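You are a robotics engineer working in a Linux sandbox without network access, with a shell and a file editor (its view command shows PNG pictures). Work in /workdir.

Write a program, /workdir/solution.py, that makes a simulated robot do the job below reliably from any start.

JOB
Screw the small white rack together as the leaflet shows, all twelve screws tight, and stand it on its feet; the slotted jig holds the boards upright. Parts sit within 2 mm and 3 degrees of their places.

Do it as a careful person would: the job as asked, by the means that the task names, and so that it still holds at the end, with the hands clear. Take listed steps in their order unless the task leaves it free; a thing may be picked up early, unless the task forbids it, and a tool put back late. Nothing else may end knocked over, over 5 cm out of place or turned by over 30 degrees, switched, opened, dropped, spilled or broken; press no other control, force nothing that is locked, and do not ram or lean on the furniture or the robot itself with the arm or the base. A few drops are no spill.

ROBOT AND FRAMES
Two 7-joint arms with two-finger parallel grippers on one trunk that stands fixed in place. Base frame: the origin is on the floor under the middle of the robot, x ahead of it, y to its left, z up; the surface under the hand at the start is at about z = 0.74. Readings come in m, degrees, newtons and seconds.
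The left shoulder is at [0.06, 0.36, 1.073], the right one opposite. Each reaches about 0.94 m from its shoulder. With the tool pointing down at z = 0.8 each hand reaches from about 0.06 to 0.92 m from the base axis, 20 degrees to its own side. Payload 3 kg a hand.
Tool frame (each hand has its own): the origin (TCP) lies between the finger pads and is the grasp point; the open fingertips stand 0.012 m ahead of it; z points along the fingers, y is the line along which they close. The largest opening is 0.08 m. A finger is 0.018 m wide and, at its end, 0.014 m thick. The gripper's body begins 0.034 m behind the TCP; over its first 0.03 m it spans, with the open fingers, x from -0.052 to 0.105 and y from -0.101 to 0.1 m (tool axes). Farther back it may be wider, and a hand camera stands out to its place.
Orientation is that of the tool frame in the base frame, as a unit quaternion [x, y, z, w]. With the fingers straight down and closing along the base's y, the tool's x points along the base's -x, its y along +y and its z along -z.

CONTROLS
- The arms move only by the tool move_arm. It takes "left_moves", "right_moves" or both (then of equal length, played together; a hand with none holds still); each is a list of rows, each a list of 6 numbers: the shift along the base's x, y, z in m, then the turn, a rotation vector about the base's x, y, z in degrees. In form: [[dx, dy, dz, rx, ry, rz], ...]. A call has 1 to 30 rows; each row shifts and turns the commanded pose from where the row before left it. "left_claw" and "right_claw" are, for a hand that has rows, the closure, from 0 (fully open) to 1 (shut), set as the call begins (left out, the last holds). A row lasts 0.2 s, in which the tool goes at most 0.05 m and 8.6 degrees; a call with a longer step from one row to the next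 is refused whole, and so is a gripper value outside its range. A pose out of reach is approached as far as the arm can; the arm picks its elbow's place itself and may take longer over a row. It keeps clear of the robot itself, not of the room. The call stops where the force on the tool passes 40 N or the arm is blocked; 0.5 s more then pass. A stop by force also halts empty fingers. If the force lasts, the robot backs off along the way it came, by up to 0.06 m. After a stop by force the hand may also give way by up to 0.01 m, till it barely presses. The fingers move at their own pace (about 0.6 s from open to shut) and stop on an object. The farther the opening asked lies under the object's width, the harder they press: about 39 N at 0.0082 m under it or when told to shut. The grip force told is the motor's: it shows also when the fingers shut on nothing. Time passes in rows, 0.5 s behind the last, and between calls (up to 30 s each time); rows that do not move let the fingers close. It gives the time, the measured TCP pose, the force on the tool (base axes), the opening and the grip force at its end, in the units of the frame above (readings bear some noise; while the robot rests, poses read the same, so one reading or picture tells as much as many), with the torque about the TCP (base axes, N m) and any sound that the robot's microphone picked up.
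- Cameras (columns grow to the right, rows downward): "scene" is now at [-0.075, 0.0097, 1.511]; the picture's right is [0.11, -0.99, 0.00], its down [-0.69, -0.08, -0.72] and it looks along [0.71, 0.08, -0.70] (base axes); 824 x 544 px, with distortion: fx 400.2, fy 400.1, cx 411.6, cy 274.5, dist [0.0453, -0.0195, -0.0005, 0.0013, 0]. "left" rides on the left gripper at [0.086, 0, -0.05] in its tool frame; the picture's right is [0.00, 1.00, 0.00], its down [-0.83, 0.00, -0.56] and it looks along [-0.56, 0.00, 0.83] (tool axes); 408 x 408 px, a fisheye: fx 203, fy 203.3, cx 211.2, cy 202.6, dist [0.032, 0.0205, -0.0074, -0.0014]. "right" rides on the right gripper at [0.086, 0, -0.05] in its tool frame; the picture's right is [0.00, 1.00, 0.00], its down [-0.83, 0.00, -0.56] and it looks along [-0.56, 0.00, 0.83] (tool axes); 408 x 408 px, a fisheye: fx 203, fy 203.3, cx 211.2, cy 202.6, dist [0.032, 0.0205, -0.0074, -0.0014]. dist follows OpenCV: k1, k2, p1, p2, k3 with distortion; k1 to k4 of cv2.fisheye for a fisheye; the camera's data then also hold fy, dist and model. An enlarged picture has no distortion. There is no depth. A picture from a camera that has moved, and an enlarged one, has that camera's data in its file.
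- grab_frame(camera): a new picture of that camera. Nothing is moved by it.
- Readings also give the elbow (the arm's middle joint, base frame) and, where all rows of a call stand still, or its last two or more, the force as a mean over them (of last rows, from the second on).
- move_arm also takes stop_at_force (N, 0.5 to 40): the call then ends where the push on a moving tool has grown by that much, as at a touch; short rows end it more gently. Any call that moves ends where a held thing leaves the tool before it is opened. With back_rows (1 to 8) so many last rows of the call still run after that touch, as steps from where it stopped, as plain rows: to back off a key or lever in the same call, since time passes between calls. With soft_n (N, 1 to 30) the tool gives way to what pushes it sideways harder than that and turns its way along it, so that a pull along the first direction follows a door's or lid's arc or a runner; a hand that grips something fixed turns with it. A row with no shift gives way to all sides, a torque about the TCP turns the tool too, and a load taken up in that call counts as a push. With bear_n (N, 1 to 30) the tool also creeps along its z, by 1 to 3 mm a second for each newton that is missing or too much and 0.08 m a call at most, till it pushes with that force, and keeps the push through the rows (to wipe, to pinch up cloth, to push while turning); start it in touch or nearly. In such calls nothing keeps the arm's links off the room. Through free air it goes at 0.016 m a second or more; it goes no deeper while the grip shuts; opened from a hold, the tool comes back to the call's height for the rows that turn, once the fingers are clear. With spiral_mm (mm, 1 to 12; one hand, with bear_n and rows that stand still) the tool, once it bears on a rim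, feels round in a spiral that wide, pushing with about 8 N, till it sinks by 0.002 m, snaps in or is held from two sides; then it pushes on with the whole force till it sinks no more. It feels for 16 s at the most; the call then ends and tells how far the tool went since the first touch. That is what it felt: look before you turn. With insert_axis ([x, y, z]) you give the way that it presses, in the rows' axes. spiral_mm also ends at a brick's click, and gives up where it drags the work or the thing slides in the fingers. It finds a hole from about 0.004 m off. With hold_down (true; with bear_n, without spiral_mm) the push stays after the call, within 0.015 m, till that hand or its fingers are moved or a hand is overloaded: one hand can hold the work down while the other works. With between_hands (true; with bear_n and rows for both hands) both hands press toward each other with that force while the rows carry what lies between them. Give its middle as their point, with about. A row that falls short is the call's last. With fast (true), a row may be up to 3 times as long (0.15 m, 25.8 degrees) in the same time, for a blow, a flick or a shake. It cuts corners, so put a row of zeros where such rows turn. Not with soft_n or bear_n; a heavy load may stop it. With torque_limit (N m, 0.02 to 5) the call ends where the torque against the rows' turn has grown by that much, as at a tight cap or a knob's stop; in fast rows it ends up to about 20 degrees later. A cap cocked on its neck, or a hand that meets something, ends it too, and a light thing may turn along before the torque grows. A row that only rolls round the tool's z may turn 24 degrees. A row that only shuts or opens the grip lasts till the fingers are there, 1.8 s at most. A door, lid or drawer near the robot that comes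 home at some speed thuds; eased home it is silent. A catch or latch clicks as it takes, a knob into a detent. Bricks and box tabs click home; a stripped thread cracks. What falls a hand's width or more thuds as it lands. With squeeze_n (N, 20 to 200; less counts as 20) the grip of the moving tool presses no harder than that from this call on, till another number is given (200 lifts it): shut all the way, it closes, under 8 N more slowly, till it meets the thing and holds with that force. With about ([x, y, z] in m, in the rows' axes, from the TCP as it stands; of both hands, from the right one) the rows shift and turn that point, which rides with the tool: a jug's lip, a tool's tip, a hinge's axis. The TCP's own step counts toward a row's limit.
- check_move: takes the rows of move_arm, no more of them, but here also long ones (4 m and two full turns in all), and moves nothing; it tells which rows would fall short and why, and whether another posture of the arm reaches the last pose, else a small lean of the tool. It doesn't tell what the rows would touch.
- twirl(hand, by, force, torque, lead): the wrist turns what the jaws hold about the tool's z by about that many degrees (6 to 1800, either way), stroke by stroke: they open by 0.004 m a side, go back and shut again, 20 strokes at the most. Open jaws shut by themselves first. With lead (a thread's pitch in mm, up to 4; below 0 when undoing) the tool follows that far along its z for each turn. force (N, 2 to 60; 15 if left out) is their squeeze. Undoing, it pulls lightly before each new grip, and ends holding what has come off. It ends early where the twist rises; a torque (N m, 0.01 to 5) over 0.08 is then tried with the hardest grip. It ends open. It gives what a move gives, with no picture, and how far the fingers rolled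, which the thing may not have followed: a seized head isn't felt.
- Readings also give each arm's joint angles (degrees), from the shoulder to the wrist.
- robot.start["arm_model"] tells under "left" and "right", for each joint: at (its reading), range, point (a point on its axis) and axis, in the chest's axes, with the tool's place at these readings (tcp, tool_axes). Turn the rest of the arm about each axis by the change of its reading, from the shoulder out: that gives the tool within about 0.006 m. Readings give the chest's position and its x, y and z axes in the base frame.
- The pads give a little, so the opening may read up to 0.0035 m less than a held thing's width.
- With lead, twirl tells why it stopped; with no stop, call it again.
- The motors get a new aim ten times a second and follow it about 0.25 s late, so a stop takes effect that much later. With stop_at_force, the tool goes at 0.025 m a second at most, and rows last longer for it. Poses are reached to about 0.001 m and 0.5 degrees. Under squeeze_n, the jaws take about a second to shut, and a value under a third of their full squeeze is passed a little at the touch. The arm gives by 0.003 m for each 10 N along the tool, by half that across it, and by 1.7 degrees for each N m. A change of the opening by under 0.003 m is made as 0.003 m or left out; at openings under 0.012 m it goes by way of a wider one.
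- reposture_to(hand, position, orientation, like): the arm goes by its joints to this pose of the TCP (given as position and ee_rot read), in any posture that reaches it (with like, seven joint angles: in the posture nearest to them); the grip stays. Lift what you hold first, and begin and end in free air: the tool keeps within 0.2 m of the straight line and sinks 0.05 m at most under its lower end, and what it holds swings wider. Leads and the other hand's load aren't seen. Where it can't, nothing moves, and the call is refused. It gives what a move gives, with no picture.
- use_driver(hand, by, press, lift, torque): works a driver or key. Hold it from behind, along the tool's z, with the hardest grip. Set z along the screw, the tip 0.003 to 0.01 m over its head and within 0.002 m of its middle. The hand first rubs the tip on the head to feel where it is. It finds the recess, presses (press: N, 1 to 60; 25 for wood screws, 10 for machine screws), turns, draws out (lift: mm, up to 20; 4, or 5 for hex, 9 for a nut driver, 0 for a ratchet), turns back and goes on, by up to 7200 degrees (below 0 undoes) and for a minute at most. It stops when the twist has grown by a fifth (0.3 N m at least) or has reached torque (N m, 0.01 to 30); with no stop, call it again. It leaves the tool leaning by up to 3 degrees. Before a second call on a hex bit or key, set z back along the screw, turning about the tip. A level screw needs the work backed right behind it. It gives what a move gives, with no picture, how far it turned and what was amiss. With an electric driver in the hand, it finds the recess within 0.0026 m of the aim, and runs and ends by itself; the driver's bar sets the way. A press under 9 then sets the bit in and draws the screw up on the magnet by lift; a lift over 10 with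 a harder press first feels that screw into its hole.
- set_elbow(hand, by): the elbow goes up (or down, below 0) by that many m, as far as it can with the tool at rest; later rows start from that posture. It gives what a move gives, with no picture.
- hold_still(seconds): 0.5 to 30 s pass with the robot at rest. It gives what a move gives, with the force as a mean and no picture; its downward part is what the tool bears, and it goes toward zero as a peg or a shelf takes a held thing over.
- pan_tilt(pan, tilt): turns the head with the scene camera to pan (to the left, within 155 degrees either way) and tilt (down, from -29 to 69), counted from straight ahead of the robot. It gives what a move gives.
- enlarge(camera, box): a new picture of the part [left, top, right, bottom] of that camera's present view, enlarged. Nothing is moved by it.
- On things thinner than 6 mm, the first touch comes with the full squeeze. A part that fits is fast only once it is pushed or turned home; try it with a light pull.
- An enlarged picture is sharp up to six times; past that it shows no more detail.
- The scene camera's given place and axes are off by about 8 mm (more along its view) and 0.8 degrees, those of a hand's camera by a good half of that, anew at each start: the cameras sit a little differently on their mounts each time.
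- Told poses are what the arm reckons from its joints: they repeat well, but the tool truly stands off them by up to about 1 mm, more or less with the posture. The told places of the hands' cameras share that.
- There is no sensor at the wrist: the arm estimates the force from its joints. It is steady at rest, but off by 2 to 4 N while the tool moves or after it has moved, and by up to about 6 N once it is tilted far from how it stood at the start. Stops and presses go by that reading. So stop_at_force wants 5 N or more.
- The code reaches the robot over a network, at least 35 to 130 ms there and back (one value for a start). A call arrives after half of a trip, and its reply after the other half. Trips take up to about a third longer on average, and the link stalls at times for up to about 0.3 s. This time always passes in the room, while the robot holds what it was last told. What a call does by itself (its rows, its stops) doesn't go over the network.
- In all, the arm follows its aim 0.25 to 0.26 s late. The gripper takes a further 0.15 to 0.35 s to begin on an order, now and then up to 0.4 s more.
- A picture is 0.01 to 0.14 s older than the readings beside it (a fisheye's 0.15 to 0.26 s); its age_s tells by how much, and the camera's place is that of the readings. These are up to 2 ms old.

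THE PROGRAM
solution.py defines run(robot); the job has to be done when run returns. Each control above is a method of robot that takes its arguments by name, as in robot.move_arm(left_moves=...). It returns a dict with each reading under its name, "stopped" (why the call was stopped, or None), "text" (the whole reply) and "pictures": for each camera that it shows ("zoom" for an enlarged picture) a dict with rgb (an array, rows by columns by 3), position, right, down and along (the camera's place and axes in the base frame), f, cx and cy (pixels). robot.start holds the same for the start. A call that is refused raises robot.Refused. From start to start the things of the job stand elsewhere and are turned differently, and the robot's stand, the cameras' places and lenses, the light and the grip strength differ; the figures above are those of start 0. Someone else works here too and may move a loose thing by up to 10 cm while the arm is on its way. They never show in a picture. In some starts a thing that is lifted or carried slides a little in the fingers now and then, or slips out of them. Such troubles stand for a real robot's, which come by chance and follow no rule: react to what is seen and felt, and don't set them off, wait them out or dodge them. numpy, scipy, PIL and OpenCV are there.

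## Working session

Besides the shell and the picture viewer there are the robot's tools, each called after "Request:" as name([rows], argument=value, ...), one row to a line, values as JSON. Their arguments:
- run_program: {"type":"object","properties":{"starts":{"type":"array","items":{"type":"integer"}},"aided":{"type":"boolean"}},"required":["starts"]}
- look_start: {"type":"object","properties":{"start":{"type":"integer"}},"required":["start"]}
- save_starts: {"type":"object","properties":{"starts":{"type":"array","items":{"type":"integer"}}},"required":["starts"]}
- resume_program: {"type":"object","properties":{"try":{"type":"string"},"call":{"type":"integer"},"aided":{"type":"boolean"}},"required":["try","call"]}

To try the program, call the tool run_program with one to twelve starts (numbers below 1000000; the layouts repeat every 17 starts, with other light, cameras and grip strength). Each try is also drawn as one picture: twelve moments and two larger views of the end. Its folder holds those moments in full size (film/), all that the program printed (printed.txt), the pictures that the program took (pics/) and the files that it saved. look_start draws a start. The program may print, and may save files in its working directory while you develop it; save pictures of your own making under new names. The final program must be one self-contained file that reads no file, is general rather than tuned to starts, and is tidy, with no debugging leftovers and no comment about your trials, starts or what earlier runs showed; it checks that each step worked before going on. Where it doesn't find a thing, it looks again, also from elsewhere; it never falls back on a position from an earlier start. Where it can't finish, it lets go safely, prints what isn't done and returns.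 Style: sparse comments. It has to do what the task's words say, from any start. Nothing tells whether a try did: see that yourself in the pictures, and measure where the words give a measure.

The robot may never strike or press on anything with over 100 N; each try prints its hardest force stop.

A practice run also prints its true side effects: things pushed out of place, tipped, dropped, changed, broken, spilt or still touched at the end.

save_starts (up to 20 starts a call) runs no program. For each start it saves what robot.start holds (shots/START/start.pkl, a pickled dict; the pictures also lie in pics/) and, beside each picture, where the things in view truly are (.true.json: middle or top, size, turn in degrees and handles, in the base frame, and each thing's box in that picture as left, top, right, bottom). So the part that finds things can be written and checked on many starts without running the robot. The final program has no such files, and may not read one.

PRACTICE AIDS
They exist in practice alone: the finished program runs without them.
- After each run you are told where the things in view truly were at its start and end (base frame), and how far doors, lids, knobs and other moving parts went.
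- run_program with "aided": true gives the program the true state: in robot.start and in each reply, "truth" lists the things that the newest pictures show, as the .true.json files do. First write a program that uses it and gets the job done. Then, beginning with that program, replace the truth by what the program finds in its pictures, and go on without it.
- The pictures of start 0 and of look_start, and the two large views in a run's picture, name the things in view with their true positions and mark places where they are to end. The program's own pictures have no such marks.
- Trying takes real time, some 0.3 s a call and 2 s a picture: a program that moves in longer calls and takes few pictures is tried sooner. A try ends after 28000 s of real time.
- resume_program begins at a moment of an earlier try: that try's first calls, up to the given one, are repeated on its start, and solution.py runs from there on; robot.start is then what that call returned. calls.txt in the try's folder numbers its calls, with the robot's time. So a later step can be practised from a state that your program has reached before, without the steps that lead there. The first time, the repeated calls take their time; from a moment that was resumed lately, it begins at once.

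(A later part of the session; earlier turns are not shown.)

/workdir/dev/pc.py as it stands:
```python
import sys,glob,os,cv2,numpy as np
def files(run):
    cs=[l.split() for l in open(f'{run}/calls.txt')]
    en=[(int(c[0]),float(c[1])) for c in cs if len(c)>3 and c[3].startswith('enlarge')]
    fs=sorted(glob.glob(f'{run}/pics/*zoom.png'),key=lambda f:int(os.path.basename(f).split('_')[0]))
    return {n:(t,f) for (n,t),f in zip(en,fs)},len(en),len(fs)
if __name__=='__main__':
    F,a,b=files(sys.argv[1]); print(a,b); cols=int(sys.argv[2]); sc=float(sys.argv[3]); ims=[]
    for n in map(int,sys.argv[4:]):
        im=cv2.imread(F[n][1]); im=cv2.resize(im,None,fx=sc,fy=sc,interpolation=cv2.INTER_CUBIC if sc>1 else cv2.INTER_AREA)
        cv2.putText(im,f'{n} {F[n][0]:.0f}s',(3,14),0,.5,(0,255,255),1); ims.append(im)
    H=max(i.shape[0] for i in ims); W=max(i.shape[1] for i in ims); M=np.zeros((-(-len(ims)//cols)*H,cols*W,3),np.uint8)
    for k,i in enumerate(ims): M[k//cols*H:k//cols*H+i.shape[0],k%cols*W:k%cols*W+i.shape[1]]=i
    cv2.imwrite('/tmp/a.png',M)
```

View /tmp/a.png

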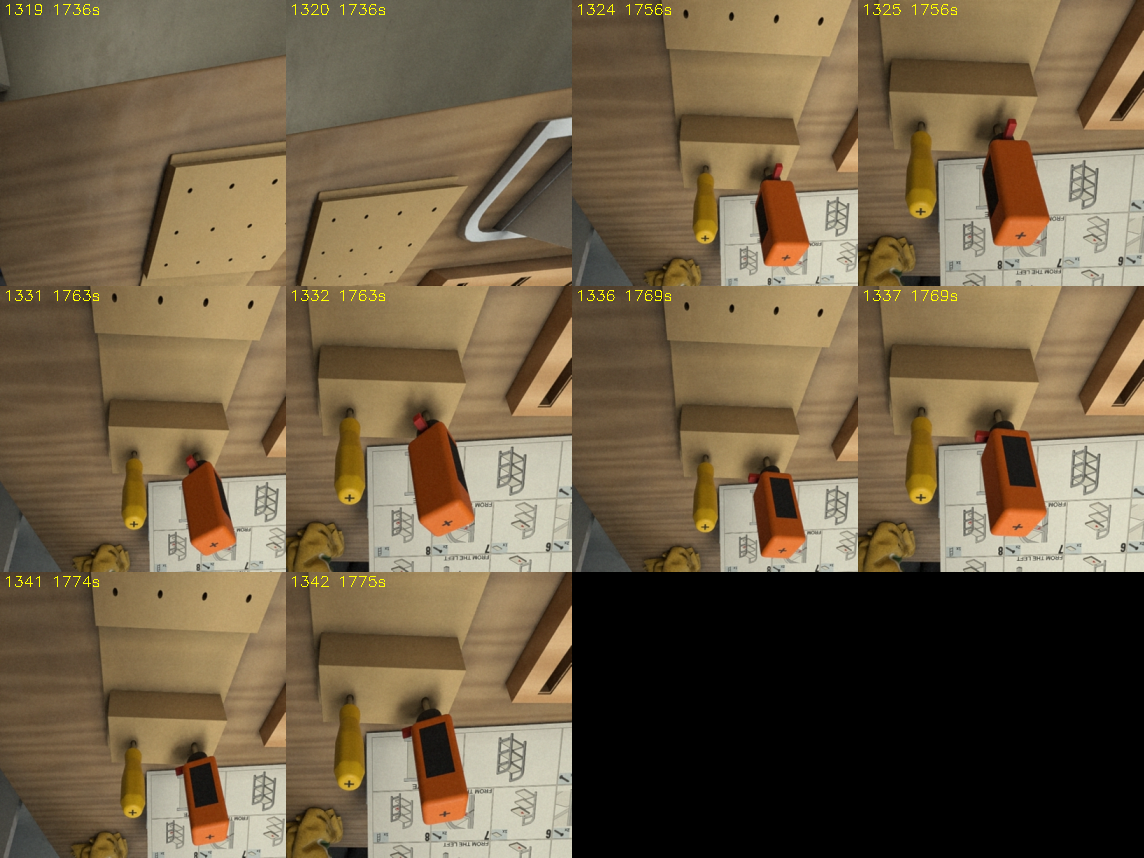

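```bash
cd /workdir && python3 dev/pc.py runs/069_start160 5 0.6 1281 1282 1283 1299 1300 1301 1302 1304 1305 1306 1307 1309 1310 1311 1312 1314 1315 1316 1317 1321 && cat src/h_tool.py
```

```text
503 503


# ---------------------------------------------------------------- the electric driver

DRIVER_GRIP = Pose((0, 0, 0.198), attitude(0, 35))
PAST_DRIVER = (0, 35, -20, 0.38, 0)


def driver_turn(view, seat, pitch=0.0005):
    """How far the driver is turned from its seat, by the cross on its top and its red way bar; 0 if they don't show."""
    plan = view.plan(grid(seat @ Pose(Z * 0.22), 0.022, pitch))[..., 0]
    spots = np.dstack(np.mgrid[-18:19, -18:19][::-1]) * pitch

    def match(turn):
        near, far = np.sort(abs(spots @ spin(Z * turn)[:2, :2])).transpose(2, 0, 1)
        cross = np.float32(np.clip((0.0012 - near) / pitch, 0, 1) * (far < 0.006))
        return cv2.matchTemplate(-plan, cross, cv2.TM_CCOEFF_NORMED).max()

    def redness(turn):
        bar = seat.turned(spin(Z * turn)) @ Pose((-0.029, 0, 0.106))
        red, green, blue = view.sample(view.project(grid(bar, 0.005, 0.001))).T
        return np.percentile(red - green - 2 * abs(green - blue), 80)

    square = max(range(-44, 46, 2), key=match)
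    if match(square) < 0.65:
        return 0
    return next((turn for turn in square + np.array([0, 90, -90]) if redness(turn) > 0.3), square)


class Toolkeeper(Joiner):
    """Takes the electric driver, aims it and puts it back."""

    def check_holder(self):
        """Measure the holder; gives the driver's seat in it."""
        self.sight(self.right, self.holder, PAST_DRIVER, FLAT)
        self.hand_driver.pose = self.holder.pose
        return self.holder.pose @ Pose(DRIVER_HOLE)

    def grip_driver(self):
        arm, goal = self.right, self.driver.pose @ DRIVER_GRIP
        self.travel(arm, goal - goal.R[:, 2] * 0.06, width=0.066)
        arm.move(goal, step=0.01, stop_at_force=10)
        arm.settle(goal, tries=1)
        arm.take(self.driver, 0.042)
        self.proven_grip = arm.grip

    def leave_driver(self):
        self.right.release(0.066)
        self.right.back_off(-self.right.aim.R[:, 2] * 0.06, step=0.015)

    def square_driver(self):
        """Turn the driver back where it has spun in its stand; its handle is square, so any two faces serve."""
        arm, driver = self.right, self.driver
        for _ in range(4):
            driver.pose = seat = self.check_holder()
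            turn = driver_turn(arm.look(driver.corners(0.02)), seat)
            self.note('driver turn', turn)
            if abs(turn) < 5:
                return
            start = (abs(turn) + 30) % 90 - 30
            driver.pose, end = (seat.turned(spin(Z * np.sign(turn) * angle)) for angle in (start, max(start - abs(turn), -45)))
            self.grip_driver()
            arm.move(arm.carrying(end), turn=5, feel=True, stop_at_force=15)
            self.leave_driver()

    def take_driver(self):
        arm = self.right
        if arm.held is not self.driver:
            self.square_driver()
            self.grip_driver()
        if (rise := self.table + STAND + 0.013 - self.bit()[2]) > 0.002:
            arm.move(arm.aim + Z * rise, step=0.008, stop_at_force=20)

    def return_driver(self):
        arm = self.right
        self.take_driver()
        seat = arm.carrying(self.check_holder())
        self.travel(arm, seat + Z * (STAND + 0.004), margin=0.005, rest=2)
        arm.settle(seat + Z * (STAND - PLATE + 0.003), arm.grip.p)
        arm.move(seat - Z * 0.004, step=0.004, feel=True, stop_at_force=8)
        self.note('down', (arm.told.p - seat.p) * 1e3, arm.force)
        if arm.told.p[2] > seat.p[2] + 0.01:
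            arm.move(rest=3, bear_n=7, spiral_mm=4, **DOWN)
            self.note('spiral', (arm.told.p - seat.p) * 1e3)
        if arm.told.p[2] > seat.p[2] + 0.01:
            arm.back_off(Z * (seat.p[2] + STAND + 0.01 - arm.told.p[2]), step=0.008)
            raise Trouble('the driver does not go into its stand')
        self.leave_driver()

    def bit(self):
        return self.right.told(self.right.grip.p)

    def aim_bit(self, place):
        arm = self.right
        arm.settle(Pose.holding(arm.grip.p, place, arm.aim.R), arm.grip.p)

    def upright_over(self, place, height, clear):
        """The tool pose that holds the upright thing with its origin so high over a place, turned to be in reach."""
        arm, boxes = self.right, self.obstacles() + self.left.body()
        bearing = heading(place - arm.links.shoulder)
        for yaw in bearing + np.array([-15, -5, -25, 5, -35, 15]):
            pose = arm.carrying(Pose.flat(*(place + Z * height), yaw))
            if (self.room(arm, [pose + level(bearing) * 0.008], Boxes()) > 0
                    and arm.hand(pose - Z * clear, load=False).gap(boxes) > 0.004):
                return pose
        raise Trouble('the place is out of reach')
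```

View /tmp/a.png

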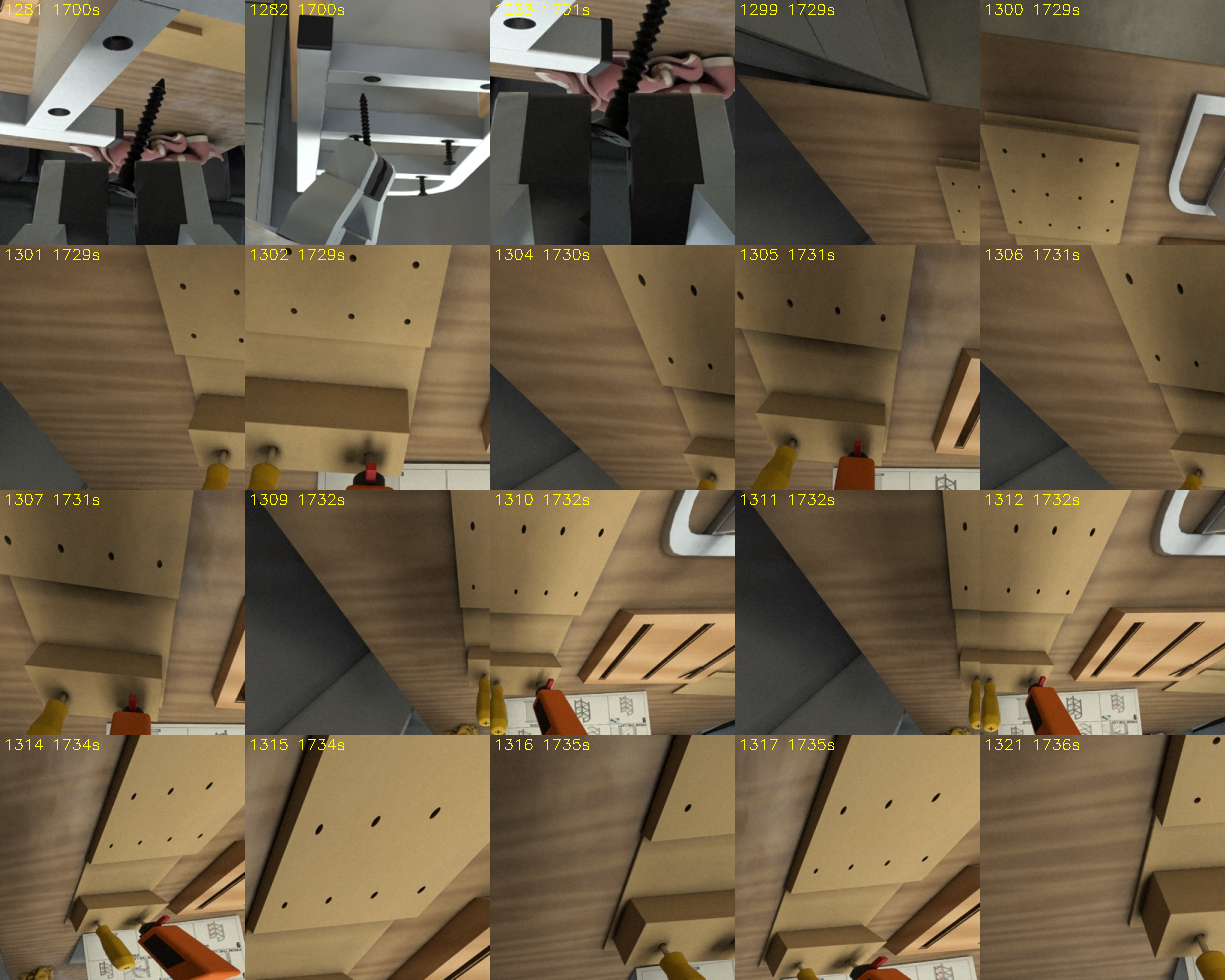

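```bash
cd /workdir && cat src/f_bench.py src/g_stock.py
```

```text
# ---------------------------------------------------------------- the bench

def viewpoint(target, yaw, tilt, ahead, distance):
    """The tool pose whose camera has the target `ahead` degrees before the tool's axis."""
    return Pose.holding(CAMERA.p + spin(-Y * ahead) @ Z * distance, target, attitude(yaw, tilt))


class Bench:
    """The robot, what is known of the things, and moves that keep clear of them."""

    def __init__(self, robot):
        self.robot, self.state = robot, robot.start
        self.lens = dict(robot.start['pictures'])
        self.left, self.right = Arm(self, 'left'), Arm(self, 'right')
        self.scene_fix = Pose()
        self.table, self.table_front = 0.74, 0.4
        self.things = []

    def call(self, name, **arguments):
        try:
            reply = getattr(self.robot, name)(**arguments)
        except self.robot.Refused as refusal:
            raise Barred(f'{name} was refused: {refusal}') from None
        if 'left_position' in reply:
            self.state = reply
        return reply

    def enlarge(self, camera, pixels, pad):
        size = np.array(self.lens[camera]['rgb'].shape[1::-1], float)
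        low, high = np.clip(pixels.min(0) - pad, 0, size), np.clip(pixels.max(0) + pad, 0, size)
        half = size / 2 * np.clip(((high - low) / size).max(), 1 / 6, 1)
        middle = np.clip((low + high) / 2, half, size - half)
        box = [int(round(v)) for v in (*(middle - half), *(middle + half))]
        return self.call('enlarge', camera=camera, box=box)['pictures']['zoom']

    def scene(self, points):
        lens = self.lens['scene']
        local = (np.reshape(points, (-1, 3)) - lens['position']) @ np.c_[lens['right'], lens['down'], lens['along']]
        view = View(self.enlarge('scene', np.array([lens['cx'], lens['cy']]) + lens['f'] * local[:, :2] / local[:, 2:], 8))
        view.pose = view.pose @ self.scene_fix
        return view

    def overview(self):
        return [self.scene([(x, y, self.table + 0.04) for x in (0.5, 1.0) for y in span])
                for span in ((-0.1, 0.68), (-0.6, 0.18))]

    def obstacles(self, without=()):
        boxes = Boxes([(self.table_front - 0.01, 1.5), (-0.9, 0.9), (self.table - 0.04, self.table)])
        for thing in self.things:
            if thing not in (*without, self.left.held, self.right.held):
                boxes += thing.solid
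        return boxes

    def other(self, arm):
        return self.left if arm is self.right else self.right

    def room(self, arm, poses, boxes, width=None, start=None, spare=0.0, sway=0.0):
        """The least gap along the poses, from the joints `start` or in easy postures; -1 where the arm can't follow.

        Each pose's gap counts less its `spare`, and that of the arm's links less `sway`."""
        least, last = 1.0, start
        for pose, less in zip(poses, np.broadcast_to(spare, len(poses))):
            joints = arm.links.easy(pose) if start is None else arm.links.nearest(pose, last)
            if joints is None or last is not None and abs(joints - last).max() > 45:
                return -1.0
            last = joints
            least = min(least, (arm.hand(pose, width) + arm.links.boxes(joints).grown(sway)).gap(boxes) - less)
            if least < -0.005:
                break
        return least

    def route(self, arm, start, goal, width=None, margin=0.01, without=()):
        """Poses that lead up, across and down to the goal, as low as is clear; or None."""
        boxes = self.obstacles(without) + self.other(arm).body()
        ends = [arm.links.easy(pose, 0) for pose in (start, goal)]
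        if ends[1] is None:
            return None
        halfway = arm.links.frames((ends[0] + ends[1]) / 2)[-1] if ends[0] is not None else None
        for (roomy, sway), back, z in itertools.product(((0.022, 0.015), (0.022, 0), (margin, 0)), (0, 0.08, 0.16),
                                                        [0, *np.arange(self.table + 0.04, 1.25, 0.025)]):
            up, down = (pose.at_height(max(z, pose.p[2])) for pose in (start, goal))
            if z and z < min(start.p[2], goal.p[2]):
                continue
            way = [up, down]
            if back or halfway is not None and abs(ends[0] - ends[1])[6] > 100:
                R = halfway.R if halfway is not None else goal.R
                way.insert(1, Pose((up.p + down.p) / 2 - X * back, R))
            across = [up] + [pose for a, b in zip(way, way[1:]) for pose in a.toward(b, 0.02, 8)]
            # The arm cuts corners and sways, so the way keeps farther off things than its ends have to.
            far = np.array([min(np.dot(pose.apart(end), [1, 0.001]) for end in (start, goal)) for pose in across])
            spare = np.clip(margin + 0.3 * far, margin, max(roomy, margin))
            if self.room(arm, across, boxes, width, spare=spare, sway=sway) >= 0:
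                return [pose for pose, before in zip(way + [goal], [start] + way) if max(pose.apart(before)) > 1e-4]
        return None

    def swing(self, arm, goal, margin=0.02):
        """Go by the joints, from and to as low above the ends as is clear, for a change of posture."""
        boxes = self.obstacles() + self.other(arm).body()
        for rise, drop in sorted(itertools.product(np.arange(0, 0.25, 0.04), repeat=2), key=sum):
            up, down = arm.aim + Z * rise, goal + Z * drop
            first, last = arm.links.nearest(up, arm.joints), arm.links.easy(down)
            if last is None:
                last = next(iter(arm.links.roomy(down)), None)
            if first is None or last is None:
                continue
            if all((arm.hand(arm.links.frames(joints)[-1]) + arm.links.boxes(joints)).gap(boxes) > margin
                   for joints in np.linspace(first, last, 25)):
                if rise:
                    arm.move(up)
                arm.reposture(down, last)
                return
        raise Barred(f'no clear way for the {arm.side} hand')

    def travel(self, arm, goal, width=None, margin=0.01, without=(), **options):
        if arm.links.nearest(arm.aim, arm.joints) is None:
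            arm.back_off(unit(arm.links.shoulder - arm.aim.p) * 0.04, step=0.01, stop_at_force=8)
        arm.raise_elbow()
        way = None if arm.flipped else self.route(arm, arm.aim, goal, max(arm.width, width or 0), margin, without)
        if way is None:
            self.swing(arm, goal)
        arm.move(*way or [goal], width=width, **options)
        if arm.told.apart(goal)[0] > 0.002:
            arm.aim = arm.told
            arm.move(goal, **options)

    def park(self, arm):
        place = Pose((0.42, 0.52 if arm is self.left else -0.44, 1.06), attitude())
        if arm.aim.apart(place)[0] > 0.01:
            self.travel(arm, place)

    def take_stance(self, arm, target, stance, width=None):
        """Bring the camera to a stance (yaw, tilt, ahead, distance, sideways) toward the target, if it can get there."""
        yaw, tilt, ahead, distance, sideways = stance
        bearing = heading(target - arm.links.shoulder) / 2
        for more in (0, 8, 16):
            pose = viewpoint(target, bearing + yaw, tilt + more, ahead, distance) + level(bearing + 90) * sideways
            if self.room(arm, [pose], self.obstacles() + self.other(arm).body(), OPEN) > 0.02:
                with contextlib.suppress(Barred):
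                    self.travel(arm, pose, width, 0.02, rest=2)
                    return True
        return False

    def survey(self, arm, target, points, stances, width=None):
        views = [arm.look(points) for stance in stances if self.take_stance(arm, target, stance, width)]
        if not views:
            raise Trouble(f'the {arm.side} camera cannot get a view')
        return views

    def touch(self, arm, place, yaw):
        """The height at which the shut fingers meet a firm surface near the place."""
        for tilt in (0, 10, 20):
            R = attitude(yaw, tilt)
            above = Pose(place + Z * (0.012 + reach_down(R)), R)
            if arm.links.easy(above - Z * 0.02) is not None:
                break
        self.travel(arm, above + Z * 0.015, width=0)
        arm.move(above, step=0.008, rest=1)
        if not arm.move(above - Z * 0.024, step=0.003, feel=True, stop_at_force=6):
            raise Trouble('nothing was felt where the frame was seen')
        height = arm.exact().p[2] - reach_down(R)
        arm.move(above + Z * 0.03)
        return height

    def calibrate(self, arm, frame):
        """Find the hand camera's true mount from the holes of a frame and a touch on it; gives the frame's pose."""
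        shape = FRAMES[0]
        first = self.survey(arm, frame.p, frame.p + [(x, y, 0) for x in (-0.15, 0.15) for y in (-0.22, 0.22)],
                            [(0, 10, 15, 0.28, 0)])
        frame = locate(LADDER, first, frame.p, (0.11, 0.11), frame.yaw, 32)[0][0]
        views = self.survey(arm, frame.p, frame(HOLES * [1.15, 1.5, 1]), [
            (0, 10, 20, 0.22, 0), (50, 10, 28, 0.26, 0), (0, 15, 20, 0.24, -0.07), (-50, 10, 28, 0.26, 0),
            (0, 15, 20, 0.24, 0.07), (0, -5, 45, 0.32, 0), (0, 25, -5, 0.32, 0), (0, 38, 5, 0.22, 0)])
        seen = [(view, marks) for view in views if (marks := hole_marks(view, shape, frame, 0.018))]
        if len(seen) < 5:
            raise Trouble('too few views of the frame to calibrate on')
        arm.place_camera(views)
        units = np.array([1e-3] * 3 + [0.1] * 3)

        def errors(change, height):
            for view, _ in seen:
                view.pose = view.tool @ arm.given.nudged(change[:6] * units)
            moved = frame.nudged(change[6:] * units)
            return np.r_[np.concatenate([misfit(view, marks, moved) for view, marks in seen]) * 1e3,
                         change[:6] * 0.01, change[9:11] * 0.05, [(moved.p[2] - height) * 1e3] * 8 if height else []]

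        fit = least_squares(errors, np.zeros(12), loss='soft_l1', f_scale=0.2, args=(None,))
        if np.percentile(abs(fit.fun), 85) > 0.9:
            raise Trouble('the views of the frame disagree')
        middle = frame.nudged(fit.x[6:] * units).p
        height = self.touch(arm, middle, 0)
        self.note('touch', (height - middle[2]) * 1e3)
        if abs(height - middle[2]) > 0.007:
            raise Trouble('the frame is not where it was')
        fit = least_squares(errors, fit.x, loss='soft_l1', f_scale=0.2, args=(height,))
        arm.mount = arm.given.nudged(fit.x[:6] * units)
        return frame.nudged(fit.x[6:] * units)

    def calibrate_scene(self, frame):
        """Correct the scene camera's pose by a frame whose true pose is known."""
        view = self.scene(frame(HOLES * 1.6))
        marks = hole_marks(view, FRAMES[0], locate(LADDER, [view], frame.p, (0.04, 0.04), frame.yaw, 8, 1)[0][0], 0.01)
        if marks is None or len(marks[0]) < 8:
            return
        told, units = view.pose, np.array([0.008] * 3 + [0.8] * 3)

        def errors(change):
            view.pose = told.nudged(change * units)
            return np.r_[misfit(view, marks, frame) / 3e-4, change]

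        self.scene_fix = self.scene_fix.nudged(least_squares(errors, np.zeros(6), loss='soft_l1', f_scale=3).x * units)

    def persist(self, step, *arguments, tries=4):
        """Do a step, and after a trouble do it again from where things are."""
        for attempt in range(1, tries + 1):
            try:
                return step(*arguments)
            except Trouble as trouble:
                if attempt == tries:
                    raise Failure(trouble) from None
                self.note(f'{trouble}; trying again')

    def note(self, *words):
        print(f'{self.state["t"]:6.1f}', *words, flush=True)


# ---------------------------------------------------------------- taking stock

FROM_ABOVE, FROM_CLOSE, FROM_AFAR = (0, 15, 10, 0.26, 0), (0, 15, -3, 0.17, 0), (0, 20, 10, 0.38, 0)


def block(name, *spans, pose=Pose()):
    return Thing(Shape(name, Boxes(*spans)), pose)


def facing(pose, yaw):
    """Of a symmetric thing's two poses, the one that heads nearer to the yaw."""
    return pose if abs(wrap(pose.yaw - yaw)) <= 90 else pose.turned(spin(Z * 180))


class Workshop(Bench):
    """Finds the things and keeps track of them."""

    def __init__(self, robot):
        super().__init__(robot)
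        self.loose, self.tight, self.jig_home, self.jig_free = [], [], None, False

    def clear_view(self):
        for arm in sorted((self.left, self.right), key=lambda arm: abs(arm.told.p[1])):
            self.park(arm)
        return self.overview()

    def find(self, shape, views, height, turn=90, count=3):
        found = locate(shape, views, np.array([0.75, 0.05, self.table + height]), (0.25, 0.6), turn=turn, count=count)
        if found[0][1] < 0.25:
            raise Trouble(f'cannot find the {shape.name}')
        return [pose for pose, _ in found]

    def find_frames(self, views):
        first, *others = self.find(LADDER, views, 0.02, count=5)
        second = next((pose for pose in others if pose.apart(first)[0] > 0.13), None)
        if second is None:
            raise Trouble('cannot find both frames')
        return sorted((first, second), key=lambda pose: abs(pose.p[1]))

    def find_table_front(self, views, limit):
        """The first long edge of the table top that lies nearer than the limit."""
        points = grid(Pose((limit - 0.1, 0, self.table)), (0.1, 0.35), 0.002)
        strength = cue_map('edge', views, points)[..., 0].mean(0)
        columns = np.nonzero(strength > 0.6 * strength.max())[0]
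        return points[0, columns[-1], 0]

    def calibrate_arm(self, arm):
        top = self.table
        self.things = [block('unknown', [(0.55, 1.1), (-0.5, 0.65), (top, top + 0.11)],
                             [(0.78, 1.1), (-0.45, 0.3), (top, top + 0.23)])]
        views = self.clear_view()
        near, far = self.find_frames(views)
        holder = self.find(HOLDER, views, 0, turn=30)[0]
        self.things = [block('unknown', [(0.5, 1.1), (-0.6, 0.65), (top, top + 0.015)],
                             [(near.p[0] + 0.05, 1.1), (-0.6, 0.65), (top, top + 0.045)],
                             [(0.55, 1.1), (far.p[1] + 0.05, 0.7), (top, top + 0.11)],
                             [(holder.p[0] + 0.04, 1.1), (-0.7, holder.p[1] + 0.1), (top, top + 0.23)])]
        frame = self.calibrate(arm, near)
        self.park(arm)
        return frame

    def calibrate_cameras(self):
        self.call('pan_tilt', pan=0, tilt=45)
        self.lens['scene'] = self.call('grab_frame', camera='scene')['pictures']['scene']
        poses = [self.persist(self.calibrate_arm, arm, tries=6) for arm in (self.left, self.right)]
        self.table = np.mean([pose.p[2] for pose in poses]) - THICK
        self.calibrate_scene(poses[1])

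    def take_stock(self):
        views, top = self.clear_view(), self.table
        self.frames = [Thing(shape, pose.at_height(top + height))
                       for shape, pose, height in zip(FRAMES, self.find_frames(views), (THICK, CLEATS + THICK))]
        self.jig = Thing(JIG, self.find(JIG, views, JIG_HEIGHT)[0])
        self.holder = Thing(HOLDER, self.find(HOLDER, views, 0, turn=30)[0])
        self.driver = Thing(DRIVER, self.holder.pose @ Pose(DRIVER_HOLE))
        self.hand_driver = Thing(Shape('hand driver', HAND_DRIVER), self.holder.pose)
        boards = self.find(BOARDS, views, 0.008 + BOARD_WIDTH / 2)[0]
        self.boards = [Thing(BOARD, boards @ Pose(Y * y)) for y in (-0.05, 0, 0.05)]
        self.table_front = self.find_table_front(views, min(thing.corners(0)[:, 0].min()
                                                            for thing in (self.holder, self.jig)) - 0.02)
        insert = block('insert', [(-0.15, 0.15), (-0.24, 0.1), (-0.056, -0.047)], pose=boards)
        self.things = [*self.frames, self.jig, self.holder, self.driver, self.hand_driver, *self.boards, insert,
                       self.backdrop(self.jig, 0.5, 0), self.backdrop(self.frames[1], 0.1, 0.3)]
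        middle = (self.holder.corners(0)[:, 1].max() + insert.corners(0)[:, 1].min()) / 2
        self.work_place = Pose((self.table_front + 0.085, middle + 0.02, top + JIG_HEIGHT))

    def backdrop(self, thing, right, left):
        """The space behind a thing, where the leaflet leans."""
        x = max(thing.corners(0)[:, 0].max(), self.holder.corners(0)[:, 0].max()) + 0.035
        y = thing.corners(0)[:, 1]
        return block('backdrop', [(0, 0.3), (y.min() - right, y.max() + left), (0, 0.32)],
                     pose=Pose((x, 0, self.table), spin(Y * 20)))

    def others(self, *things):
        return self.obstacles(things)

    def mistaken(self, thing, pose):
        """Whether a frame seen at this pose is the other one, whose holes show under it."""
        return thing in self.frames and any((abs(other.pose.p - pose.p) < [0.06, 0.06, THICK / 2]).all()
                                            for other in self.frames if other is not thing)

    def measure(self, thing, pose, views, free, reach, holes=4, least=0.4):
        """How well the views bear out a thing near a pose (0: not at all), and the pose. Holes count before edges."""
        shape, cover, support = thing.shape, self.others(thing), 0
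        for arm in (self.left, self.right):
            cover += arm.hand(arm.told, load=arm.held is not thing)
        if shape not in FRAMES or self.loose:
            fitted, share, count = refine(shape, views, pose, free, (reach, 0.003, 0.0015, 0.001), cover=cover)
            self.note('edges', shape.name, count, round(share, 2), fitted.p.round(4), spin_of(fitted.R).round(2))
            if count >= 30 and share > least:
                support, pose = count, fitted
        if len(shape.holes) and not (shape in FRAMES and self.loose):
            rough = pose if support else refine(shape, views, pose, FLAT, (reach,), hole_marks)[0]
            fitted, share, count = refine(shape, views, rough, free, (0.003, 0.002), hole_marks)
            self.note('holes', shape.name, count, round(share, 2), fitted.p.round(4), spin_of(fitted.R).round(2))
            if count >= holes and share > 0.7 and not self.mistaken(thing, fitted):
                support, pose = support + 20 * count, fitted
        return support, pose

    def fit(self, thing, views, free=LEVEL, reach=0.006, holes=4):
        """Update a thing's pose from the views, if they bear it out."""
        support, thing.pose = self.measure(thing, thing.pose, views, free, reach, holes, 0.66 if thing.shape is JIG else 0.4)
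        return support > 0

    def glance(self, arm, thing):
        """Close pictures of a thing from where the hand is."""
        if thing.shape in (*FRAMES, SHELVES):
            return [arm.look(thing.pose(rectangle((u - 0.014, u + 0.014), (-0.055, 0.055))[:, 0])) for u in (-PITCH, 0, PITCH)]
        if thing.shape is JIG:
            return [arm.look(thing.pose(rectangle((-0.065, 0.065), (y - 0.04, y + 0.04))[:, 0])) for y in (-PITCH, 0, PITCH)]
        return [arm.look(thing.corners(0.015))]

    def check_grip(self, arm):
        """Measure how the held thing sits in the fingers, in which it may have slid down."""
        thing = arm.held
        views = self.glance(arm, thing)
        tool = views[0].tool
        _, thing.pose = max((self.measure(thing, tool @ arm.grip - Z * slid, views, FREE, 0.006)
                             for slid in (0, 0.002, 0.004, 0.006)), key=lambda fit: fit[0])
        arm.grip = tool.inverse() @ thing.pose

    def places(self, arm, thing, width, moved):
        """Where a thing may be: where it was, then what the hand's camera and the head's turn up around there."""
        last = thing.pose
        if not moved:
            yield last
        for by_hand in (True, False):
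            thing.pose = last
            if by_hand and not self.take_stance(arm, last.p, FROM_AFAR, width):
                continue
            views = [arm.look(thing.corners(0.08))] if by_hand else self.clear_view()
            found = locate(LADDER if thing.shape in FRAMES else thing.shape, views, last.p, (0.13, 0.13), last.yaw, 40)
            measured = [self.measure(thing, facing(pose, last.yaw), views, FLAT, 0.01) for pose, _ in found]
            yield from (pose for _, pose in sorted(measured, key=lambda pair: -pair[0])[:2 if by_hand else 3])
        thing.pose = last

    def sight(self, arm, thing, stance, free=LEVEL, width=None, moved=False):
        """Measure a thing with the hand's camera, searching for it if it has moved; gives the views."""
        for pose in self.places(arm, thing, width, moved):
            thing.pose = pose
            if self.take_stance(arm, pose.p, stance, width):
                views = self.glance(arm, thing)
                if self.fit(thing, views, free, holes=5):
                    return views
        raise Trouble(f'cannot find the {thing.shape.name} again')
```

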